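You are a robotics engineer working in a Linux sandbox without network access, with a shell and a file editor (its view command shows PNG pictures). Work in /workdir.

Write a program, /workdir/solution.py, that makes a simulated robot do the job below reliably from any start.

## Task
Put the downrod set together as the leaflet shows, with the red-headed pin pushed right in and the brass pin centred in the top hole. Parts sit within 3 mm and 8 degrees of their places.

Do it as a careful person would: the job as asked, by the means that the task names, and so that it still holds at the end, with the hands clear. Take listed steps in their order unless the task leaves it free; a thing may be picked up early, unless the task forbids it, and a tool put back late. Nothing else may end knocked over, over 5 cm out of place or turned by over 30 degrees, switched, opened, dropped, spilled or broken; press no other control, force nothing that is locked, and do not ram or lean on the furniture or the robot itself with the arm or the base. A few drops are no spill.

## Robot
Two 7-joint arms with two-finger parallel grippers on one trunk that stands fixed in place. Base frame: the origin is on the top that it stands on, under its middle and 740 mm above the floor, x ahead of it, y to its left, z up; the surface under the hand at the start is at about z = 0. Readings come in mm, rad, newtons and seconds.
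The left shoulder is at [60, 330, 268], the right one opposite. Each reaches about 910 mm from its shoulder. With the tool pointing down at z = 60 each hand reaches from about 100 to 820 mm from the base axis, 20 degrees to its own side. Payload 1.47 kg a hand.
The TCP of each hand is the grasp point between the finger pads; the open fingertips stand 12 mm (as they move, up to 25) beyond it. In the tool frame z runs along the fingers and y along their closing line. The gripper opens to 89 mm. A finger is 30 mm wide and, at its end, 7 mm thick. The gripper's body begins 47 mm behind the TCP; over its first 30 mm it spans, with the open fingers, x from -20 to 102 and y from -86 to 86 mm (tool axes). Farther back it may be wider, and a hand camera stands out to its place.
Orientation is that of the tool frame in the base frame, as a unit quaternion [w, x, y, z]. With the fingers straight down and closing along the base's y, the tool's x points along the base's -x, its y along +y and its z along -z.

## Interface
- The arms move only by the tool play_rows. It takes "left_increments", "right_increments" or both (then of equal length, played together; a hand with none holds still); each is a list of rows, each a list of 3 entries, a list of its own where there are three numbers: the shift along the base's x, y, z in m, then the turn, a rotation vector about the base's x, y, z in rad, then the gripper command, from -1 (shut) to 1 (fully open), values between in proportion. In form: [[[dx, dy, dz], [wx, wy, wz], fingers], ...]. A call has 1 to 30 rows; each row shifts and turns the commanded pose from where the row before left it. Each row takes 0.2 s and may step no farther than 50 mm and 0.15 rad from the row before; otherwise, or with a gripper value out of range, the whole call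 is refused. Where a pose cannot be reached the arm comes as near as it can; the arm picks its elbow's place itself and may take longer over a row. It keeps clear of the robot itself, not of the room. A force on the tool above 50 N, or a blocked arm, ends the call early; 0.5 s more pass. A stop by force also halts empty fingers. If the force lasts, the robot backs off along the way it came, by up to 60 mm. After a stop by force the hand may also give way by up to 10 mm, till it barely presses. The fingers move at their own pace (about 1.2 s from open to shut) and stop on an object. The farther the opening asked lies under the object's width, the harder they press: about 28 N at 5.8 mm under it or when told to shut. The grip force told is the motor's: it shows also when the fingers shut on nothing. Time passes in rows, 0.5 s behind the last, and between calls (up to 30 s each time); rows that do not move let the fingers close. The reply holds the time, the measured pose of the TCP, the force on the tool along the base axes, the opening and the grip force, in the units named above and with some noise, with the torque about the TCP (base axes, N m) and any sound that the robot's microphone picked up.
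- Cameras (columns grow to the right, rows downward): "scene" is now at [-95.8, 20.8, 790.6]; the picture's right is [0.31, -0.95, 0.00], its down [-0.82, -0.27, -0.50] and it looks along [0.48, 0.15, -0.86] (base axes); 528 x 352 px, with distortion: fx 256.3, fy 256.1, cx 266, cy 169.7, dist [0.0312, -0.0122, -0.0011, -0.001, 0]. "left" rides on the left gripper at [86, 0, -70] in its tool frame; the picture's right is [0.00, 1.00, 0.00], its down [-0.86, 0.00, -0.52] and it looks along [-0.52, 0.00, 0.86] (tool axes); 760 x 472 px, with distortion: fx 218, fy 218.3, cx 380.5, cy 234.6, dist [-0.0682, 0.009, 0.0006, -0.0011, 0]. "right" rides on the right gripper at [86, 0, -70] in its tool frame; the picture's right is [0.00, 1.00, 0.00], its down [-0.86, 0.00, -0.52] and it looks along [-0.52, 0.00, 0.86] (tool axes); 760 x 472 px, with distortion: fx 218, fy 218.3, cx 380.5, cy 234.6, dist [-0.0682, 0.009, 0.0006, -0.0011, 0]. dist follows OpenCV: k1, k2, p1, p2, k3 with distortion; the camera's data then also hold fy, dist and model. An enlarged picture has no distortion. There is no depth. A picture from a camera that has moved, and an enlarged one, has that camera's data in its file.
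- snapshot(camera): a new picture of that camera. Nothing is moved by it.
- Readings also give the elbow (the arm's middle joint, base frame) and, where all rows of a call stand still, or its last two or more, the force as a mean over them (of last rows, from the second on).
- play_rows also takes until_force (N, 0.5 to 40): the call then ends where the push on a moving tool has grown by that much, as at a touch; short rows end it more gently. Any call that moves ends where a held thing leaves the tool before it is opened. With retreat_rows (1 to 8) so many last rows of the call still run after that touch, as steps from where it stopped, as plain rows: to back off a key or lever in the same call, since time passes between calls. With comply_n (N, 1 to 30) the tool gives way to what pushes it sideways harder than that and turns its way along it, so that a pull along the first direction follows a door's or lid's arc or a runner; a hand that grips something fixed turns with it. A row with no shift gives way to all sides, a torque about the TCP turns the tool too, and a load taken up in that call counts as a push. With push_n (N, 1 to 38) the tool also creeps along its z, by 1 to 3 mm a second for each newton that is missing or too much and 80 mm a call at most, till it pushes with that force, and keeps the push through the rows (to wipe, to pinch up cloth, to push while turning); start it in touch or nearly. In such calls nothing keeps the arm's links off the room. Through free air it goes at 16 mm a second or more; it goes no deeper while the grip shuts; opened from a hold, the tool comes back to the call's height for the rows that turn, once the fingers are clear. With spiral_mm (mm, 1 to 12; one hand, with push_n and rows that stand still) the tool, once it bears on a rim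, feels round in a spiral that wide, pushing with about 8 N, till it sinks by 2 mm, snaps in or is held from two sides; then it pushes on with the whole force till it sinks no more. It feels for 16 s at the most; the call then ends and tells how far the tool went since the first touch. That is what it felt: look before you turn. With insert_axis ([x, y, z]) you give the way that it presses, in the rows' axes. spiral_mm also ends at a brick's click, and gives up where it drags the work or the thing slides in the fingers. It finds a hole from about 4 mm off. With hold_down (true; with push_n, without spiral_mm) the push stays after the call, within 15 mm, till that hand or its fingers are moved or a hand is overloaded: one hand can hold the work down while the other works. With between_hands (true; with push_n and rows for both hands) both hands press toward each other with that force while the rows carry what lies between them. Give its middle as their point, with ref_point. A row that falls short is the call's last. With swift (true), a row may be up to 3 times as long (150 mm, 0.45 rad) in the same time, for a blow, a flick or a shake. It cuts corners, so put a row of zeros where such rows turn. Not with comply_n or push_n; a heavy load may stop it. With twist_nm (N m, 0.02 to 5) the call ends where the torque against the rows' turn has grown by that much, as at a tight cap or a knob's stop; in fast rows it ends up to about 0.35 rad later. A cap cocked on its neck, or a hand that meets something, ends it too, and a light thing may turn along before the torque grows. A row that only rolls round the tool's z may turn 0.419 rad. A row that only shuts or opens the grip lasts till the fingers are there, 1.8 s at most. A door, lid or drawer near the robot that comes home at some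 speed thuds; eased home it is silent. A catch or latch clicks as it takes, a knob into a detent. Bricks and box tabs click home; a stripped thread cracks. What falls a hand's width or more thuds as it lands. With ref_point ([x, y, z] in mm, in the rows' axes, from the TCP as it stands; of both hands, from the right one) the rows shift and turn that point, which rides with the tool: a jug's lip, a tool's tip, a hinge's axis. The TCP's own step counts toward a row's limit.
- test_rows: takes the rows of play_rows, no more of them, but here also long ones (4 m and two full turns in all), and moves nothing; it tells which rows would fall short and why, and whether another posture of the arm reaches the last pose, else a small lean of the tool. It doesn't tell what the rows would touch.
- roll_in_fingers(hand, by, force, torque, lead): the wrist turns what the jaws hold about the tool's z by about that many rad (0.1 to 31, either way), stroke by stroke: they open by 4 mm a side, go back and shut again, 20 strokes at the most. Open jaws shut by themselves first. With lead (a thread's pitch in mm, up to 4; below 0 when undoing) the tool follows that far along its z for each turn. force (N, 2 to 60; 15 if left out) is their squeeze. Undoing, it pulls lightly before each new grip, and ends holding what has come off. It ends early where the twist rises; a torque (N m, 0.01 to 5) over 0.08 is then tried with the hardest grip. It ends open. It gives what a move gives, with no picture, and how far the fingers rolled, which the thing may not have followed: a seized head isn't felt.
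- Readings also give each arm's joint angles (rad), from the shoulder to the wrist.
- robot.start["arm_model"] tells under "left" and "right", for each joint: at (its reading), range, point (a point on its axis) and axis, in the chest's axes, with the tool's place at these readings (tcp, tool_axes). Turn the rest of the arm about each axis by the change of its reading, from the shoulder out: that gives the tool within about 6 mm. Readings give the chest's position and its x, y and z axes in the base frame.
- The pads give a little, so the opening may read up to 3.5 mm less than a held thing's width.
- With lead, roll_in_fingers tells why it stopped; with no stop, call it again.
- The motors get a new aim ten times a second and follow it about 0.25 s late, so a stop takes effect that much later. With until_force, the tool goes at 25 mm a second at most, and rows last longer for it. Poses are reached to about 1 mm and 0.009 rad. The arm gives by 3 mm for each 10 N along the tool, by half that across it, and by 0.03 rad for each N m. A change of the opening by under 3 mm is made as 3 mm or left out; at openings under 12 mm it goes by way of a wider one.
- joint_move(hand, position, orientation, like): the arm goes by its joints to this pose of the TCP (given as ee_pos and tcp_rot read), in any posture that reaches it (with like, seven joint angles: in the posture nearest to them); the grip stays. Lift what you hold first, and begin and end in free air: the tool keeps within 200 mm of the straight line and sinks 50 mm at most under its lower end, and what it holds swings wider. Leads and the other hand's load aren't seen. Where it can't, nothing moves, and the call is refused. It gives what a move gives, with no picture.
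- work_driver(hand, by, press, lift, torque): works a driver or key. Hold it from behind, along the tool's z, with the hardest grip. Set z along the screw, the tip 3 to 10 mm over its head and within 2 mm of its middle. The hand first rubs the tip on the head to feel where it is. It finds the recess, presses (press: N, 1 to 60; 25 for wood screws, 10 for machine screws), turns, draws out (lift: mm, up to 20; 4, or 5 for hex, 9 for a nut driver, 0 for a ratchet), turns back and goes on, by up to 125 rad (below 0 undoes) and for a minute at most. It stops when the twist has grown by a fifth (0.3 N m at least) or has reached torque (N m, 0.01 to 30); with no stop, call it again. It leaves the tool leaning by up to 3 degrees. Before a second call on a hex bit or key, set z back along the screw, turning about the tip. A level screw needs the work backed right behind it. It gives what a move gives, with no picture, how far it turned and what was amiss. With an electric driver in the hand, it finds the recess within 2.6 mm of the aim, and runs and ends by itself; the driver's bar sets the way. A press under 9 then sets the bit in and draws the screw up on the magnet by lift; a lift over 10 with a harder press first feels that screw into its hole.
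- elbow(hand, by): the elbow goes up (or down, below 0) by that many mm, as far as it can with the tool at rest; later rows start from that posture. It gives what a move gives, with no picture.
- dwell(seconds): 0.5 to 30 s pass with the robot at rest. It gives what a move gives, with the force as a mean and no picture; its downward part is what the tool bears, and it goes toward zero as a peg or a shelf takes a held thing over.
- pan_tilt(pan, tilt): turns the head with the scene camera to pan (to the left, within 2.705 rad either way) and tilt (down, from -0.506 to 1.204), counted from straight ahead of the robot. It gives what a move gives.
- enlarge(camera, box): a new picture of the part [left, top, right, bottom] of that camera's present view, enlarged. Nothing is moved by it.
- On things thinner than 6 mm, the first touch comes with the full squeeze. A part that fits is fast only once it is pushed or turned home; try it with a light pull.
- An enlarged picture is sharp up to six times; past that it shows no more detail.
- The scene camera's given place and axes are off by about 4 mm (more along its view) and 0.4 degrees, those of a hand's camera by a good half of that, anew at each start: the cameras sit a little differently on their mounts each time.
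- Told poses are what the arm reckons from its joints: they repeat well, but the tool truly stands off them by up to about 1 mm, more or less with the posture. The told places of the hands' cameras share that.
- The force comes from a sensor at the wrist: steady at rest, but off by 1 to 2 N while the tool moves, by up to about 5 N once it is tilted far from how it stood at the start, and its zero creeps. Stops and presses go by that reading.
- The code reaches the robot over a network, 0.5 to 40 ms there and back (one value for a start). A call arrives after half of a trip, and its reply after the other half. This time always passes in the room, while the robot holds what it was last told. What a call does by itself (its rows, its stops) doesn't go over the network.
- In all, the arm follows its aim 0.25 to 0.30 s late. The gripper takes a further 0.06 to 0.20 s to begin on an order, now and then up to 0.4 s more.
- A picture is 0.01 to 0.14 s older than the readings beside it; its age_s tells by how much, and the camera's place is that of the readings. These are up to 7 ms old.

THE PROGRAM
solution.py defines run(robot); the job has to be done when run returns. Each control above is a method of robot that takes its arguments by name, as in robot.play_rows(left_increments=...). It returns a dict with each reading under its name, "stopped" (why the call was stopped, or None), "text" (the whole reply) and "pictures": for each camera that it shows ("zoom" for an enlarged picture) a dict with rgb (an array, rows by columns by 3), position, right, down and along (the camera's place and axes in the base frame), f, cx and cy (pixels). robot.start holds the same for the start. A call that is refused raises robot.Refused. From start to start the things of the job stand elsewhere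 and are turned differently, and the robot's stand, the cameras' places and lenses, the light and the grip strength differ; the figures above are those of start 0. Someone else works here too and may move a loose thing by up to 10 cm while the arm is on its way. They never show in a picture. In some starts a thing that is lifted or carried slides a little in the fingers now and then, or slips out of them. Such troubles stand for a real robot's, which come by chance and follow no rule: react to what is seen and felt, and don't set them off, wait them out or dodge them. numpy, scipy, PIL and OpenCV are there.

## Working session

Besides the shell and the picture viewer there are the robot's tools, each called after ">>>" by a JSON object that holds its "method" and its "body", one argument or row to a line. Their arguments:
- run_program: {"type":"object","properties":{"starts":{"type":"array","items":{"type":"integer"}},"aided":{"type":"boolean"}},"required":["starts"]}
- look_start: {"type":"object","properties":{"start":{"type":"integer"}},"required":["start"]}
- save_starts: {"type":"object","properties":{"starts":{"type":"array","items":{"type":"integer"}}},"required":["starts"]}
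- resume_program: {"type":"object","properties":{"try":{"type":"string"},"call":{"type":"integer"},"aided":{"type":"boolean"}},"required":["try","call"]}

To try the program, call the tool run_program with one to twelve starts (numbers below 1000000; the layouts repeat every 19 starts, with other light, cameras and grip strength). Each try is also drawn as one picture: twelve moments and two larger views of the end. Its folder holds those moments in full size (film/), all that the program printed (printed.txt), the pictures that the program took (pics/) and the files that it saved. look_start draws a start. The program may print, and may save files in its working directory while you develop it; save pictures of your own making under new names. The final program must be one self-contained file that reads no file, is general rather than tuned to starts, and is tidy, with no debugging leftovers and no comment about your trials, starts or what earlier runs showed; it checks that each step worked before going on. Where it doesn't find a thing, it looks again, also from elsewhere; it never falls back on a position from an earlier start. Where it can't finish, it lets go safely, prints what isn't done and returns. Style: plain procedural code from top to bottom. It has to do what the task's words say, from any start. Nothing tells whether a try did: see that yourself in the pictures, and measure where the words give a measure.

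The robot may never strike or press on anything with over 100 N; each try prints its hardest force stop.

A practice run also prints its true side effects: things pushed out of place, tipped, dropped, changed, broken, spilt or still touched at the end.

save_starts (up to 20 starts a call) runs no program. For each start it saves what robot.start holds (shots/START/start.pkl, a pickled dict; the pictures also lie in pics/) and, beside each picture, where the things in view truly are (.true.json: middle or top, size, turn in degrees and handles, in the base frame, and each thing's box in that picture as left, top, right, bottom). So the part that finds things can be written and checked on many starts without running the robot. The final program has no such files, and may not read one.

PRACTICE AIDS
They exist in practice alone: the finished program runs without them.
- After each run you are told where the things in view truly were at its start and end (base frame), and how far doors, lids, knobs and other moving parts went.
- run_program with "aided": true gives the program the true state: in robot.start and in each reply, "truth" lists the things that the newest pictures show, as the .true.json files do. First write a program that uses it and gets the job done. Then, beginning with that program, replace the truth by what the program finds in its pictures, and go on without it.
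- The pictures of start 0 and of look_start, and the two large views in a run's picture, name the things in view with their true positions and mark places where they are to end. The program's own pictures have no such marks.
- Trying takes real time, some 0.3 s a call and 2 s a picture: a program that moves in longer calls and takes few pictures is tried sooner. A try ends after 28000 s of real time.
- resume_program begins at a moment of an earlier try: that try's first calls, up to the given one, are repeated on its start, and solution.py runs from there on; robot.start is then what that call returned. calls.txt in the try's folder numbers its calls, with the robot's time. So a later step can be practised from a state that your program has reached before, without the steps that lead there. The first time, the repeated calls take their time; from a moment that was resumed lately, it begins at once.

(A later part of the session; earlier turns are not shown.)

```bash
    if not loose or world.get("clearing"):
        raise Setback(f"there is no room for the fingers at the {TITLES[name]}")
    rival = min(loose, key=lambda rival: apart(point, middle_of(rival, parts[rival])) - SHAPES[rival]["radius"])
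    world["clearing"] = True
    try:
        put_down(robot, pick(robot, rival)[0])
    finally:
        world["clearing"] = False


def fetch(robot, name):
    """Gets the part into a hand, held so that it can be fitted; returns that hand."""
    for hand, (load, _) in list(held.items()):
        if load == name:
            return hand
        put_down(robot, hand)
    for _ in range(3):
        hand, direct = pick(robot, name)
        if direct:
            return hand
        put_down(robot, hand)
    raise Setback(f"could not get the right hold of the {TITLES[name]}")

E
cat > src/f_steps.py <<'E'

# ---------------------------------------------------------------- the steps of the leaflet

def begin(robot):
    """Draws both arms in, finds the leaflet and then the parts."""
    for store in (now, aim, jaws, cameras, held, parked, parts, fitted, measured, world, way_out):
        store.clear()
    now.update(robot.start)
    for hand in SIDE:
        aim[hand], jaws[hand] = pose_of(hand), 20.0
        cameras[hand] = dict(lens=plain_view(robot.start["pictures"][hand]), known=False,
                             tilt=np.zeros(3), shift=np.zeros(3), mount=np.zeros(6))
    for hand, side in SIDE.items():
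        origin, axes = aim[hand]
        unwind = turn(-UP * side * now[hand + "_joint angles"][6] / 3)
        move(robot, hand, (flat(origin) + 360 * UP, unwind @ axes))
        azimuth = bearing(origin - SHOULDER[hand])
        drawn_in = SHOULDER[hand] + 220 * heading(azimuth) + 360 * UP, tool_axes(azimuth + 1.4 * side)
        play(robot, hand, swing(hand, aim[hand], drawn_in))
    sightings = []
    for pan in (0.0, 0.45, -0.45):
        robot.pan_tilt(pan=pan, tilt=0.9)
        picture = robot.enlarge(camera="scene", box=[66, 30, 462, 294])["pictures"]["zoom"]
        sightings.append(find_leaflet(plain_view(picture)))
        world["leaflet"], score = max(sightings, key=lambda sighting: sighting[1])
        if score > 0.6:
            break
    if score < 0.45:
        del world["leaflet"]
        raise Setback("cannot find the leaflet")
    for hand in SIDE:
        park(robot, hand)


def set_coupling(robot):
    """Stands the coupling where both hands have room to work, and checks the cameras on it."""
    search(robot, [*TITLES, "rest"])
    for _ in range(3):
        put_down(robot, fetch(robot, "coupling"))
        spot = parts["coupling"][0]
        for hand in hands_for(spot):
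            if not cameras[hand]["known"] and (not world.get("checked") or needed(hand)):
                calibrate(robot, hand)
                world["checked"] = True
        if abs(parts["coupling"][1][0, 0]) > 0.5:
            measured.add("coupling")
            return
    raise Setback("the coupling's cross hole does not point where the hands can get at it")


def needed(hand):
    return True


def fit_rod(robot):
    """Stands the rod in the socket with its lower hole in line with the socket's."""
    hand = fetch(robot, "rod")

    def poses(socket):
        """The tool's poses with the rod's foot on the socket's floor, for either way round."""
        rod = compose(aim[hand], held[hand][1])[1]
        angle = bearing(socket[1][:, 0]) - bearing(rod[:, 0])
        foot = flat(socket[0]) + SOCKET_FLOOR * UP
        return [tool_for(hand, turn(UP * (angle + half)) @ aim[hand][1], foot, UP) for half in (0, np.pi)]

    lift = UP * (SOCKET_TOP - SOCKET_FLOOR)
    for _ in range(3):
        search(robot, ["coupling"])
        if not any(go(robot, hand, shifted(seat, lift + 14 * UP), then=[seat])
                   for seat in sorted(poses(parts["coupling"]), key=lambda pose: strain(hand, pose))):
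            raise Setback("the rod cannot be brought over the coupling")
        measure_load(robot, hand)
        view = look(robot, hand, parts["coupling"][0] + 35 * UP, 48)
        socket, score = fit("coupling", [view], parts["coupling"], [4, 4, 0.3, 0, 0, 0.05], 8)
        if score > 0.62 * USUAL_SCORE["coupling"]:
            break
        forget("coupling")
    else:
        raise Setback("the coupling is not where it was left")
    parts["coupling"] = socket
    measure_load(robot, hand, view)
    seat = min(poses(socket), key=lambda pose: np.linalg.norm(turn_between(pose[1], aim[hand][1])))
    way_out[hand] = shifted(seat, lift + 14 * UP)
    lower(robot, hand, seat, lift[2], 0.5)
    let_go(robot, hand, 20)
    del way_out[hand]
    move(robot, hand, shifted(aim[hand], 60 * UP))
    parts["rod"] = flat(socket[0]) + SOCKET_FLOOR * UP, socket[1]
    fitted.extend(["coupling", "rod"])
    try:
        measure_set(robot, hand, 0.0)
        view = look(robot, hand, parts["coupling"][0] + 15 * UP, 44)
        parts["coupling"], _ = fit("coupling", [view], parts["coupling"], [2, 2, 0.3, 0, 0, 0.05], 4)
        askew = wrap(2 * (bearing(parts["rod"][1][:, 0]) - bearing(parts["coupling"][1][:, 0]))) / 2
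        if abs(askew) > 0.07 or abs(parts["rod"][0][2] - SOCKET_FLOOR) > 1.5:
            raise Setback(f"the rod's holes are {np.degrees(askew):.0f} degrees off, or it is not down")
    except Setback:
        fitted.clear()
        raise


def lower(robot, hand, seat, entry, short):
    """Lowers the load straight to short mm over the seat; it enters its mate entry mm over it."""
    for aside in [(0, 0), (0, 0), (1.2, 0), (-1.2, 0), (0, 1.2), (0, -1.2)]:
        line = shifted(seat, np.append(aside, 0))
        move(robot, hand, shifted(line, UP * (entry + 5)))
        if feel(robot, hand, shifted(line, UP * (entry - 8)), force=4, step=1.5):
            feel(robot, hand, shifted(seat, UP * short), force=5)
            require_load(hand)
            if aim[hand][0][2] < seat[0][2] + short + 3:
                return
        move(robot, hand, shifted(aim[hand], UP * (seat[0][2] + entry + 5 - aim[hand][0][2])), step=10)
    raise Setback(f"the {TITLES[held[hand][0]]} would not go down")


def rod_top():
    return parts["rod"][0] + ROD_LENGTH * UP


def refit_rod(view, twist):
    """Measures the rod's upper end; the parts on the rod go with it."""
    before = parts["rod"]
    pose, score = fit("rod", [view], before, [4, 4, 0.5, 0.008, 0.008, twist], 10, pivot=ROD_LENGTH)
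    if score < 0.55 * USUAL_SCORE["rod"]:
        raise Setback("the rod is not where it was left")
    after = pose[0] + ROD_LENGTH * (pose[1][:, 2] - UP), turn(UP * bearing(pose[1][:, 0]))
    for name in fitted:
        parts[name] = shifted(parts[name], flat(after[0] - before[0]))
    parts["rod"] = after


def measure_set(robot, hand, facing):
    """Looks down on the set with an empty hand, its camera turned by facing from the line of the holes."""
    yaw = bearing(parts["rod"][1][:, 0]) + facing
    options = [(rod_top() + 48 * UP, tool_axes(yaw + more)) for more in (0, np.pi, 0.4, -0.4, np.pi + 0.4, np.pi - 0.4)]
    options[:2] = sorted(options[:2], key=lambda pose: strain(hand, pose))
    jaws[hand] = max(jaws[hand], 50.0)
    if not any(go(robot, hand, pose) for pose in options):
        raise Setback("the hand cannot get over the set")
    refit_rod(look(robot, hand, rod_top() - 15 * UP, 34), 0 if facing else 0.08)


def thread(robot, name):
    """Slides a part down the rod as far as the hand can follow, and checks that it comes to its seat."""
    hand = fetch(robot, name)
    radius, holes = SHAPES[name]["radius"], bearing(parts["rod"][1][:, 0])

    def beside(yaw):
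        axes = turn(UP * (yaw - yaw_of(aim[hand][1]))) @ aim[hand][1]
        return tool_for(hand, axes, rod_top() + 25 * UP - (radius + 5) * heading(yaw), UP)

    def seated(axes):
        return tool_for(hand, axes, flat(rod_top()) + SEATS[name] * UP, UP)

    def gap_over(seat):
        """How far over its seat the part has to be let go, lest the hand meet the rod."""
        points, rod = hand_points(now[hand + "_grip_width"] + 12), np.array(boxes_of("rod", parts["rod"]))
        return max([0.7] + [z + 2 for z in range(0, 90, 2) if clearance([shifted(seat, UP * z)], points, rod) < 4])

    def cost(yaw):
        seat = seated(beside(yaw)[1])
        return (strain(hand, seat) + 3 * abs(np.sin(yaw - holes))
                - clearance([shifted(seat, UP * gap_over(seat))], hand_points(60), obstacles_but(*fitted)))

    if not any(go(robot, hand, beside(yaw), then=[shifted(seated(beside(yaw)[1]), 40 * UP)])
               for yaw in sorted(holes + np.arange(12) * np.pi / 6, key=cost)):
        raise Setback(f"the {TITLES[name]} cannot be brought over the rod")
    refit_rod(look(robot, hand, rod_top() - 15 * UP, 34), 0.02)
    measure_load(robot, hand)
    seat, entry = seated(aim[hand][1]), rod_top()[2] - SEATS[name]
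    way_out[hand] = shifted(seat, UP * (entry + 25))
    move(robot, hand, way_out[hand])
    lower(robot, hand, seat, entry - dict(cover=32).get(name, 0), gap_over(seat))
    let_go(robot, hand)
    parts[name] = flat(rod_top()) + SEATS[name] * UP, LEVEL
    fitted.append(name)
    del way_out[hand]
    move(robot, hand, (flat(aim[hand][0]) + UP * (rod_top()[2] + 48), aim[hand][1]))


def check_seat(robot, name):
    hand = hands_for(rod_top())[0]
    measure_set(robot, hand, 0.0)
    view = sighting(robot, hand, name, 12)
    pose, score = fit(name, [view], parts[name], [1, 1, 5, 0.03, 0.03, 0], 8)
    if score < 0.45 * USUAL_SCORE[name] or abs(pose[0][2] - SEATS[name]) > 2.5 or pose[1][2, 2] < np.cos(0.1):
        raise Setback(f"the {TITLES[name]} is not down on its seat")


def cross_hole_of(name):
    """The middle and the direction of a pin's hole, the radius of its wall, and where the pin's tip belongs."""
    if name == "red":
        origin, axes = parts["coupling"]
        return flat(origin) + SOCKET_HOLE * UP, axes[:, 0], SOCKET_RADIUS, RED_SHAFT - SOCKET_RADIUS
    origin, axes = parts["rod"]
    return origin + ROD_HOLE * UP, axes[:, 0], ROD_RADIUS, SHAPES[name]["height"] / 2


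def refit_hole(robot, hand, name, way):
    """Looks at a pin's hole and the held pin together; returns how far the hole has moved along the way."""
    before, _, wall, _ = cross_hole_of(name)
    view = look(robot, hand, before - (wall + 8) * way, 46 if name == "red" else 38)
    if name == "red":
        pose, score = fit("coupling", [view], parts["coupling"], [4, 4, 0.3, 0, 0, 0.05], 8)
        if score < 0.55 * USUAL_SCORE["coupling"]:
            raise Setback("the coupling is not where it was left")
        parts["rod"] = compose(pose, relative(parts["coupling"], parts["rod"]))
        parts["coupling"] = pose
    else:
        refit_rod(view, 0)
    return view, (cross_hole_of(name)[0] - before) @ way


def fit_pin(robot, name):
    """Slides a pin through its hole. The set stands loose, so a miss shows as the set giving way."""
    hand = fetch(robot, name)

    def tool_at(depth, sign, roll, rise=0.0):
        middle, axis, _, _ = cross_hole_of(name)
        way = sign * axis
        return tool_for(hand, tool_axes(bearing(way), 0, roll), middle + depth * way + rise * UP, -way)

    def cost(option):
        poses = [tool_at(depth, *option) for depth in (-wall - 20, -wall, 0, home)]
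        points = hand_points(now[hand + "_grip_width"] + 10)
        room = clearance(poses, points, obstacles_but(*fitted))
        if min(room - 2, clearance(poses, points, obstacles_but()) - 0.2) < 0:
            return np.inf
        inward = poses[0][1][:, 2] @ unit(flat(poses[0][0] - SHOULDER[hand]))
        return strain(hand, poses[0]) - min(room, 20) + 10 * abs(option[1]) + 10 * max(inward, 0)

    _, _, wall, home = cross_hole_of(name)
    options = list(itertools.product((1, -1), (0.6, -0.6, 0.8, -0.8) if name == "red" else (0.0, 0.3, -0.3)))
    for option in sorted(options, key=cost):
        if cost(option) < np.inf and go(robot, hand, tool_at(-wall - 20, *option), then=[tool_at(home, *option)]):
            break
    else:
        put_down(robot, hand)
        make_room(robot, name, parts["coupling"][0])
        raise Setback(f"there was no room to bring the {TITLES[name]} to its hole")
    way_out[hand] = aim[hand]
    way = option[0] * cross_hole_of(name)[1]
    measure_load(robot, hand, refit_hole(robot, hand, name, way)[0])
    for rise in (0.0, -0.9, 0.9):
        move(robot, hand, tool_at(-wall - 6, *option, rise), step=10)
        measure_load(robot, hand, refit_hole(robot, hand, name, way)[0])
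        start, inside, end = [tool_at(depth, *option, rise) for depth in (-wall - 4, -wall + 7, home)]
        move(robot, hand, start, step=5)
        move(robot, hand, inside, step=1.5)
        if refit_hole(robot, hand, name, way)[1] < 2.5:
            end = shifted(end, way * (way @ (tool_at(home, *option)[0] - end[0]) + (0.8 if name == "red" else 0)))
            feel(robot, hand, end, force=8, step=1.5)
            if refit_hole(robot, hand, name, way)[1] < 5:
                break
        move(robot, hand, shifted(start, -6 * way), step=3)
        refit_hole(robot, hand, name, way)
    else:
        raise Setback(f"the {TITLES[name]} would not go through its hole")
    require_load(hand)
    let_go(robot, hand, 10)
    fitted.append(name)
    del way_out[hand]
    move(robot, hand, shifted(aim[hand], -22 * way), step=8)


def pin_offset(robot, hand, name):
    """How far a pin that is in its hole has yet to go towards its tip."""
    measure_set(robot, hand, np.pi / 2)
    middle, axis, _, home = cross_hole_of(name)
    view = look(robot, hand, middle, 44 if name == "red" else 32)
    if name == "red":
        parts["coupling"], _ = fit("coupling", [view], parts["coupling"], [3, 3, 0.3, 0, 0, 0.05], 5)
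        view["screens"]["coupling"] = parts["coupling"]
        middle, axis, _, home = cross_hole_of(name)
    way = -axis * np.sign(axis @ parts[name][1][:, 2])
    tries = [fit(name, [view], (middle + (home - short) * way, axes_along(-way)), [0.3, 0.3, 2, 0.01, 0.02, 0], 1,
                 frame=axes_along(-way), pivot=home) for short in (-6, -3, 0, 3, 6, 9, 12)]
    parts[name], score = max(tries, key=lambda result: result[1])
    if score < 0.55 * USUAL_SCORE[name]:
        fitted.remove(name)
        forget(name)
        raise Setback(f"the {TITLES[name]} is not in its hole")
    return home - (parts[name][0] - middle) @ way, way


def check_pin(robot, name):
    """Measures how deep a pin is in, and pushes it with the shut fingers until it is right."""
    hand = hands_for(rod_top())[0]
    for _ in range(4):
        short, way = pin_offset(robot, hand, name)
        if short < 1.0 if name == "red" else abs(short) < 1.2:
            return
        middle, _, _, home = cross_hole_of(name)
        way = way * np.sign(short)
        end = middle - way * (SHAPES[name]["height"] - home - (0.8 if name == "red" else 0))
        jaws[hand] = 0.0
        tools = [tool_axes(bearing(way) + half, 0, roll) for half in (0, np.pi)
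                 for roll in ((0.6, -0.6) if name == "red" else (0,))]
        for axes in tools:
            goal = end - 16 * way - axes @ [0, 3.5, fingertip(0) - 6], axes
            if go(robot, hand, shifted(goal, -way * (abs(short) + 8)), then=[goal]):
                way_out[hand] = aim[hand]
                feel(robot, hand, goal, force=6, step=1.5)
                move(robot, hand, way_out.pop(hand), step=8)
                break
    raise Setback(f"the {TITLES[name]} is still {abs(short):.1f} mm from its place")


def recover(robot, again):
    """Backs off after a setback. What is still held is put down unless the step goes on with it."""
    for hand in SIDE:
        if hand in way_out:
            move(robot, hand, way_out.pop(hand), step=10)
        if hand in held and now[hand + "_grip_width"] < 1.5:
            name = held.pop(hand)[0]
            search(robot, [name], [aim[hand][0]])
        if hand in held and not again:
            put_down(robot, hand)


def step(robot, name):
    if name == "coupling":
        set_coupling(robot)
    elif name == "rod":
        fit_rod(robot)
    elif name in PINS:
        if name not in fitted:
            fit_pin(robot, name)
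        check_pin(robot, name)
    else:
        if name not in fitted:
            thread(robot, name)
        check_seat(robot, name)


def run(robot):
    to_do = list(TITLES)
    try:
        begin(robot)
        failures = 0
        while to_do and failures < 6:
            try:
                if failures:
                    recover(robot, again=failures % 2)
                step(robot, to_do[0])
                to_do, failures = to_do[1:], 0
            except Setback as setback:
                print(f"{TITLES[to_do[0]]}: {setback}")
                failures += 1
        recover(robot, again=False)
        for hand in SIDE:
            park(robot, hand)
    except Setback as setback:
        print(setback)
    print("Not done: " + ", ".join(TITLES[name] for name in to_do) if to_do else "The downrod set is together.")
E
sed -i 's/^import cv2$/import itertools\n\nimport cv2/' src/a_head.py
cat > dev/debug.py <<'E'

# ---- development hooks
import pickle as _pk, sys as _sys, traceback as _tb, time as _time
_LOG=[]; _TXT=[]
np.set_printoptions(precision=2,suppress=True,linewidth=200)
def _say(*a): _TXT.append(f"{now.get('time_s',0):6.1f} "+' '.join(str(x) for x in a))
def _caller(k=2):
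    f=_sys._getframe(k); n=[]
    while f and len(n)<2:
        if not f.f_code.co_name.startswith(('<','_')): n.append(f.f_code.co_name)
        f=f.f_back
    return '<'.join(n)
_hv=hand_view
def hand_view(hand,picture):
    v=_hv(hand,picture)
    if '_log' not in picture:
        picture['_log']=dict(tag=_caller(3),h=hand,jpg=cv2.imencode('.jpg',picture['rgb'],[1,96])[1],draw={},i=len(_LOG)); _LOG.append(picture['_log'])
    picture['_log']['view']={k:x for k,x in v.items() if k!='rgb'}; v['log']=picture['_log']; return v
_fit=fit
def fit(name,views,pose,spread,reach,frame=LEVEL,pivot=0.0):
    p,s=_fit(name,views,pose,spread,reach,frame,pivot); c=_caller()
    if not c.startswith('find_'):
        _say('  fit',name,c,'#',[v['log']['i'] for v in views],f'{s:.2f}','at',p[0],'d',frame.T@(p[0]-pose[0]),'rot',np.degrees(frame.T@turn_between(pose[1],p[1])),f'yaw {np.degrees(bearing(p[1][:,0])):.1f}')
        for v in views:
            v['log'].setdefault('fits',[]).append((name,pose,p,s))
            old=v['log']['draw'].get(name)
            if old is None or not c.startswith('pin_offset') or s>old[1]:
                v['log']['draw'][name]=(traced(name,v,p,*outline(SHAPES[name],(v['eye']-p[0])@p[1]))[1],s)
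    return p,s
_play=play
def play(robot,hand,path,**o):
    try: return _play(robot,hand,path,**o)
    finally: _say(hand[0],_caller(),len(path),pose_of(hand)[0],f'yaw {np.degrees(yaw_of(pose_of(hand)[1])):.0f} lean {np.degrees(np.arccos(min(1,-pose_of(hand)[1][2,2]))):.0f}','F',now[hand+'_force'],'w',now[hand+'_grip_width'],'q',np.round(now[hand+'_joint angles'],1),(now['stopped'] or '')[:90],now['text'][now['text'].find('sound'):][:60] if 'sound' in now['text'] else '')
_reach=reachable
def reachable(robot,hand,path):
    ok=_reach(robot,hand,path)
    if not ok: _say('  unreachable',hand,path[-1][0],f'yaw {np.degrees(yaw_of(path[-1][1])):.0f} lean {np.degrees(np.arccos(min(1,-path[-1][1][2,2]))):.0f}')
    return ok
_scan=scan
def scan(robot,hand):
    old=dict(parts); _scan(robot,hand); _say('  scan #',len(_LOG)-1,{n:middle_of(n,p)[:2].round().tolist() for n,p in parts.items() if old.get(n) is not p},'rest' in world and (world['rest'][0][:2],round(np.degrees(bearing(world['rest'][1][:,0])))))
_cal=calibrate
def calibrate(robot,hand):
    _cal(robot,hand); _say('  cal',hand,cameras[hand]['mount']*[1,1,1,1e3,1e3,1e3],parts['coupling'][0],np.degrees(bearing(parts['coupling'][1][:,0])))
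_take=take
def take(robot,hand,name,grasp):
    _say('  take',name,{k:round(float(grasp[k]),1) for k in('cost','room','direct')}); _take(robot,hand,name,grasp)
_step=step
def step(robot,name):
    _say('== STEP',name)
    try: _step(robot,name)
    except Setback as e: _say('!! SETBACK',e); raise
_run=run
def run(robot):
    try: _run(robot)
    finally:
        _pk.dump(_LOG,open('log.pkl','wb')); open('log.txt','w').write('\n'.join(_TXT)+'\n')
E
cat > dev/build.sh <<'E'
#!/bin/bash
cd /workdir; cat src/[a-f]_*.py > solution.py; [ "$1" = final ] || cat dev/debug.py >> solution.py; python3 -m py_compile solution.py && wc -l solution.py
E
cat > dev/show.py <<'E'
import sys,pickle,glob,cv2,numpy as np
sys.path.insert(0,'/workdir/dev')
from rect import tile
# show.py cols scale run:idx,idx ...
cols,sc=int(sys.argv[1]),float(sys.argv[2]); ims=[]
for a in sys.argv[3:]:
    run,idx=a.split(':'); d=sorted(glob.glob(f'/workdir/runs/*{run}'))[-1]; L=pickle.load(open(d+'/log.pkl','rb'))
    for a in idx.split(','):
        for i in ([int(a)] if a.lstrip('-').isdigit() else [i for i,e in enumerate(L) if a in e['tag']]):
            e=L[i]; im=(255*(cv2.imdecode(e['jpg'],1)[...,::-1]/255.)**0.75).astype(np.uint8).copy()
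            for uv,s in e['draw'].values():
                for u,v in uv: cv2.circle(im,(int(round(u)),int(round(v))),1 if sc<0.8 else 0,(0,255,0),-1)
            im=cv2.resize(im[::-1,::-1],None,fx=sc,fy=sc,interpolation=cv2.INTER_AREA); cv2.putText(im,f"{run[-7:]} #{i} {e['tag'][:28]} {e['h'][0]}",(3,14),0,0.45,(0,255,255),1); ims.append(im)
cv2.imwrite('/workdir/pics/m1.png',tile(ims,cols))
E
chmod +x dev/build.sh; dev/build.sh
```

```text
1610 solution.py
```

>>> {"method": "run_program", "body": {
  "starts": [0]
}}

```text
start 0: the program crashed; ended at 50 s after 24 calls; force stops 0; side effects: dr coupling is still touched; picture: runs/016_start0/film.png
truly, at the start (base frame, mm): motor coupling middle [408.0, 221.0, 18.0], turned -171.0 degrees; short downrod middle [370.0, 405.0, 73.0], turned -60.0 degrees; red-headed pin middle [428.0, 70.0, 5.0], turned -121.0 degrees; coupling cover middle [204.0, 430.0, 23.0], turned 135.0 degrees; trim ring middle [300.0, 315.0, 6.0], turned 62.0 degrees; ceiling cup middle [410.0, -83.0, 23.0], turned -43.0 degrees; hanger ball middle [190.0, 142.0, 15.0], turned -90.0 degrees; brass pin middle [302.0, 55.0, 6.0], turned -131.0 degrees; downrod leaflet middle [613.0, 196.0, 133.0], turned -93.0 degrees
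truly, at the end (base frame, mm): motor coupling middle [408.0, 222.0, 63.0], turned -171.0 degrees; short downrod middle [370.0, 405.0, 73.0], turned -60.0 degrees; red-headed pin middle [428.0, 70.0, 5.0], turned -121.0 degrees; coupling cover middle [204.0, 430.0, 23.0], turned 135.0 degrees; trim ring middle [300.0, 315.0, 6.0], turned 62.0 degrees; ceiling cup middle [410.0, -83.0, 23.0], turned -43.0 degrees; hanger ball middle [190.0, 142.0, 15.0], turned -90.0 degrees; brass pin middle [302.0, 55.0, 6.0], turned -131.0 degrees; downrod leaflet middle [613.0, 196.0, 133.0], turned -93.0 degrees
Traceback (most recent call last):
  File "solution.py", line 1608, in run
    try: _run(robot)
         ~~~~^^^^^^^
  File "solution.py", line 1543, in run
    step(robot, to_do[0])
    ~~~~^^^^^^^^^^^^^^^^^
  File "solution.py", line 1604, in step
    try: _step(robot,name)
         ~~~~~^^^^^^^^^^^^
  File "solution.py", line 1521, in step
    set_coupling(robot)
    ~~~~~~~~~~~~^^^^^^^
  File "solution.py", line 1237, in set_coupling
    put_down(robot, fetch(robot, "coupling"))
    ~~~~~~~~^^^^^^^^^^^^^^^^^^^^^^^^^^^^^^^^^
  File "solution.py", line 1145, in put_down
    spots = free_spots(name, pose[0])
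  File "solution.py", line 1138, in free_spots
    return spots[np.argsort(spot_costs(name, spots) + 0.04 * np.linalg.norm(spots - flat(near), axis=1))]
                            ~~~~~~~~~~^^^^^^^^^^^^^
  File "solution.py", line 1129, in spot_costs
    hull = cv2.convexHull(np.array(known, np.float32)[:, :2])
cv2.error: OpenCV(4.12.0) /io/opencv/modules/imgproc/src/convhull.cpp:143: error: (-215:Assertion failed) total >= 0 && (depth == CV_32F || depth == CV_32S) in function 'convexHull'
```

```bash
cd /workdir && wc -l src/*.py dev/*.py && cat src/a_head.py src/b_parts.py
```

```text
    88 src/a_head.py
   100 src/b_parts.py
   339 src/c_vision.py
   337 src/d_robot.py
   334 src/e_handling.py
   355 src/f_steps.py
    53 dev/base.py
    57 dev/debug.py
    25 dev/layouts.py
    42 dev/meas.py
    42 dev/meas2.py
    28 dev/meas3.py
    15 dev/mont.py
   107 dev/mot.py
    19 dev/rect.py
     9 dev/shapes0.py
    14 dev/show.py
    55 dev/survey_data.py
    18 dev/t2.py
    35 dev/t3.py
    32 dev/t4.py
    25 dev/t_detect.py
    40 dev/t_rod.py
   150 dev/vis.py
  2319 total
"""Puts the downrod set together: coupling, rod, red-headed pin, cover, ring, cup, ball, brass pin.

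Lengths are in mm and angles in rad. A pose is a pair (origin, axes) in the base frame. Every part
is a solid of revolution about its z; it is measured by fitting its outline to a hand's picture.
"""
import itertools

import cv2
import numpy as np
from scipy.optimize import least_squares
from scipy.spatial.transform import Rotation

UP = np.array([0.0, 0.0, 1.0])
LEVEL = np.eye(3)


class Setback(Exception):
    """A step did not work out; the text says what was seen or felt."""


# ---------------------------------------------------------------- geometry

def turn(vector):
    return Rotation.from_rotvec(vector).as_matrix()


def turn_between(old, new):
    return Rotation.from_matrix(new @ old.T).as_rotvec()


def unit(v):
    return v / np.maximum(np.linalg.norm(v, axis=-1, keepdims=True), 1e-9)


def wrap(angle):
    return (angle + np.pi) % (2 * np.pi) - np.pi


def heading(angle):
    return np.stack([np.cos(angle), np.sin(angle), 0.0 * angle], -1)


def bearing(v):
    return np.arctan2(v[1], v[0])


def flat(point):
    return np.array([point[0], point[1], 0.0])


def apart(a, b):
    return np.hypot(a[0] - b[0], a[1] - b[1])


def align(old, new):
    """The smallest turn that takes one direction to the other."""
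    axis = np.cross(old, new)
    return turn(unit(axis) * np.arctan2(np.linalg.norm(axis), old @ new))


def axes_along(direction):
    """Axes with z along the direction and y level."""
    z = unit(direction)
    y = unit(np.cross(UP, z))
    return np.column_stack([np.cross(y, z), y, z])


def compose(outer, inner):
    return outer[0] + outer[1] @ inner[0], outer[1] @ inner[1]


def relative(frame, pose):
    return frame[1].T @ (pose[0] - frame[0]), frame[1].T @ pose[1]


def shifted(pose, by):
    return pose[0] + by, pose[1]


def circle(radius, z, count):
    return radius * heading(np.arange(count) * 2 * np.pi / count) + z * UP


def block(*spans, gap):
    """A grid of points that fills the box with these (low, high) spans."""
    lines = [np.linspace(a, b, int(np.ceil(abs(b - a) / gap)) + 1) for a, b in spans]
    return np.stack(np.meshgrid(*lines, indexing="ij"), -1).reshape(-1, len(spans))


# ---------------------------------------------------------------- the things of the job

def solid(profile, holes=()):
    """A solid of revolution from its (radius, z) profile; holes are the rims of its drillings."""
    profile = np.array(profile, float)
    radius, height = profile.max(0)
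    section = np.zeros((int(height * 5) + 8, int(radius * 5) + 8), np.uint8)
    cv2.fillPoly(section, [np.round((profile * 5 + [0, 3]) * 16).astype(np.int32)], 1, shift=4)
    section = cv2.erode(section, np.ones((5, 5), np.uint8)) > 0
    return dict(profile=profile, radius=radius, height=height, section=section, holes=list(holes))


def cross_hole(wall, z, radius):
    y, dz, _ = circle(radius, 0, 20).T
    return [np.column_stack([side * np.sqrt(wall ** 2 - y ** 2), y, z + dz]) for side in (1, -1)]


SOCKET_FLOOR, SOCKET_RADIUS, SOCKET_HOLE, SOCKET_TOP = 4.8, 16.0, 21.7, 36.0
ROD_RADIUS, ROD_HOLE, ROD_LENGTH = 10.5, 127.4, 145.0
RED_SHAFT = 36.0

SHAPES = dict(
    coupling=solid([(10.8, 0), (36, 0), (36, 4.5), (18, 4.5), (16, 6.5), (16, 36), (11.8, 36), (10.8, 34.2)],
                   cross_hole(SOCKET_RADIUS, SOCKET_HOLE, 3.25)
                   + [circle(2.7, 4.5, 14) + 27 * heading(np.radians(a)) for a in (45, 135, 225, 315)]),
    rod=solid([(8.6, 0), (9.7, 0), (10.5, 0.8), (10.5, 144.2), (9.7, 145), (8.6, 145)],
              cross_hole(ROD_RADIUS, 17, 3.2) + cross_hole(ROD_RADIUS, ROD_HOLE, 3.2)),
    red=solid([(0, 0), (1.2, 0), (3, 2.8), (3, 36), (6.6, 36), (6.6, 49), (5.7, 50), (0, 50)]),
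    cover=solid([(38, 0), (40, 0), (40, 22), (37, 26), (28, 32), (16.7, 35), (16.7, 45.2), (15.9, 46),
                 (10.9, 46), (10.9, 32), (38, 22)]),
    ring=solid([(11.9, 0), (23.4, 0), (24, 0.6), (24, 10.4), (23.4, 11), (11.9, 11), (10.95, 9.9), (10.95, 1)]),
    cup=solid([(11.2, 0), (22, 0), (28, 4), (32, 8), (40, 18), (46.4, 29), (49.3, 39), (50, 46), (48.4, 46),
               (47.5, 39), (44.5, 29), (38.5, 18.5), (31, 9), (27, 5), (22, 2.5), (11.2, 1.6)]),
    ball=solid([(12, 0), (15.5, 0), (19, 5), (21.2, 11), (22.5, 17), (23, 23), (23, 29), (22, 30), (12, 30),
                (11, 29), (11, 1)]),
    brass=solid([(0, 0), (1.2, 0), (3, 2.8), (3, 39.2), (1.2, 42), (0, 42)]),
)
PINS = ("red", "brass")
TITLES = dict(coupling="coupling", rod="rod", red="red-headed pin", cover="cover", ring="trim ring",
              cup="ceiling cup", ball="hanger ball", brass="brass pin")

# How high each part's lower face lies on the finished set.
SEATS = dict(cover=6.0, ring=52.4, cup=63.4, ball=66.0)

# For a standing part: its width between the pads and the height of the fingertips on it.
GRIPS = dict(coupling=(32, 16), rod=(21, 112), cover=(33.3, 36), ring=(48, 1.5), cup=(5.5, 36), ball=(45.6, 18))
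CUP_WALL = 46.5

# The pin rest, a plate with four posts: x, y, half length, half width and height of each.
REST_BLOCKS = [(0, 0, 44.5, 31, 3.5), (-27.5, 21.5, 7.5, 2, 17), (-27.5, -3.5, 7.5, 2, 17),
               (28.5, 15.5, 7.5, 2, 17), (28.5, -15.5, 7.5, 2, 17)]


def wire_frame(blocks):
    """A thing known by the edges of its upright blocks, all but the first standing on the first."""
    lines, floor = [], blocks[0][4]
    for x, y, length, width, height in blocks:
        corners = [np.array([x + i * length, y + j * width, floor]) for i, j in ((1, 1), (1, -1), (-1, -1), (-1, 1))]
        lines += zip(corners, np.roll(corners, 1, 0))
        lines += [(corner, flat(corner) + height * UP) for corner in corners if height > floor]
    points = [np.linspace(a, b, int(np.linalg.norm(b - a) / 2) + 2)[1:-1] for a, b in lines]
    tangents = [np.tile(unit(b - a), (len(line), 1)) for (a, b), line in zip(lines, points)]
    return dict(wires=(np.vstack(points), np.vstack(tangents)))


SHAPES["rest"] = wire_frame(REST_BLOCKS)

# What tells a standing part from above: level circles (radius, z) that are rims, and those of its colour.
SIGNS = dict(
    coupling=dict(rims=[(36, 4), (16, 36), (11, 36)], colour="pale", faces=[(22, 4), (32, 4)]),
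    rod=dict(rims=[(10.5, 145)], colour="dark", faces=[(7, 50), (7, 80), (7, 110), (7, 140)]),
    cover=dict(rims=[(40, 2), (40, 22), (16.7, 46), (11, 46)], colour="dark", faces=[(24, 33), (34, 24)]),
    ring=dict(rims=[(24, 11), (11, 11)], colour="gold", faces=[(17.5, 11)]),
    cup=dict(rims=[(50, 46), (11.2, 1)], colour="dark", faces=[(44, 46), (30, 30)]),
    ball=dict(rims=[(23, 30), (11, 30)], colour="dark", faces=[(17, 30)]),
)

USUAL_SCORE = dict(coupling=0.58, rod=0.75, red=0.58, cover=0.7, ring=0.8, cup=0.76, ball=0.82, brass=0.74)

# The leaflet is a sloping board; this is how dark its print is, coarsely.
LEAFLET_WIDTH, LEAFLET_FACE, LEAFLET_DEPTH, LEAFLET_SLOPE = 420.0, 300.0, 193.0, np.radians(62)
LEAFLET_PRINT = (
    ".+++++++++.+++..............",
    ".....++....++....+..+++...+.",
    "....+++....+....++..+#+..++.",
    "........#....+.....+....#+..",
    "..+#....#....#.....#...+##..",
    ".+##++..#....#....###...#+..",
    ".+++++..#....#+...###..+##+.",
    "........++..++++..+++.+####.",
    "++..##+..+##+.+++..+..+++++.",
    "...+.....+++..+..+###+......",
    ".+###..+##..+##+.#####+####.",
    "..##+.+###+.####.+###+#####+",
    "..+#...+##...##+.+###++####.",
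    "..##+..###..+##+.####+.+##..",
    "..+++..+++..+++++.+++....+++",
)
```

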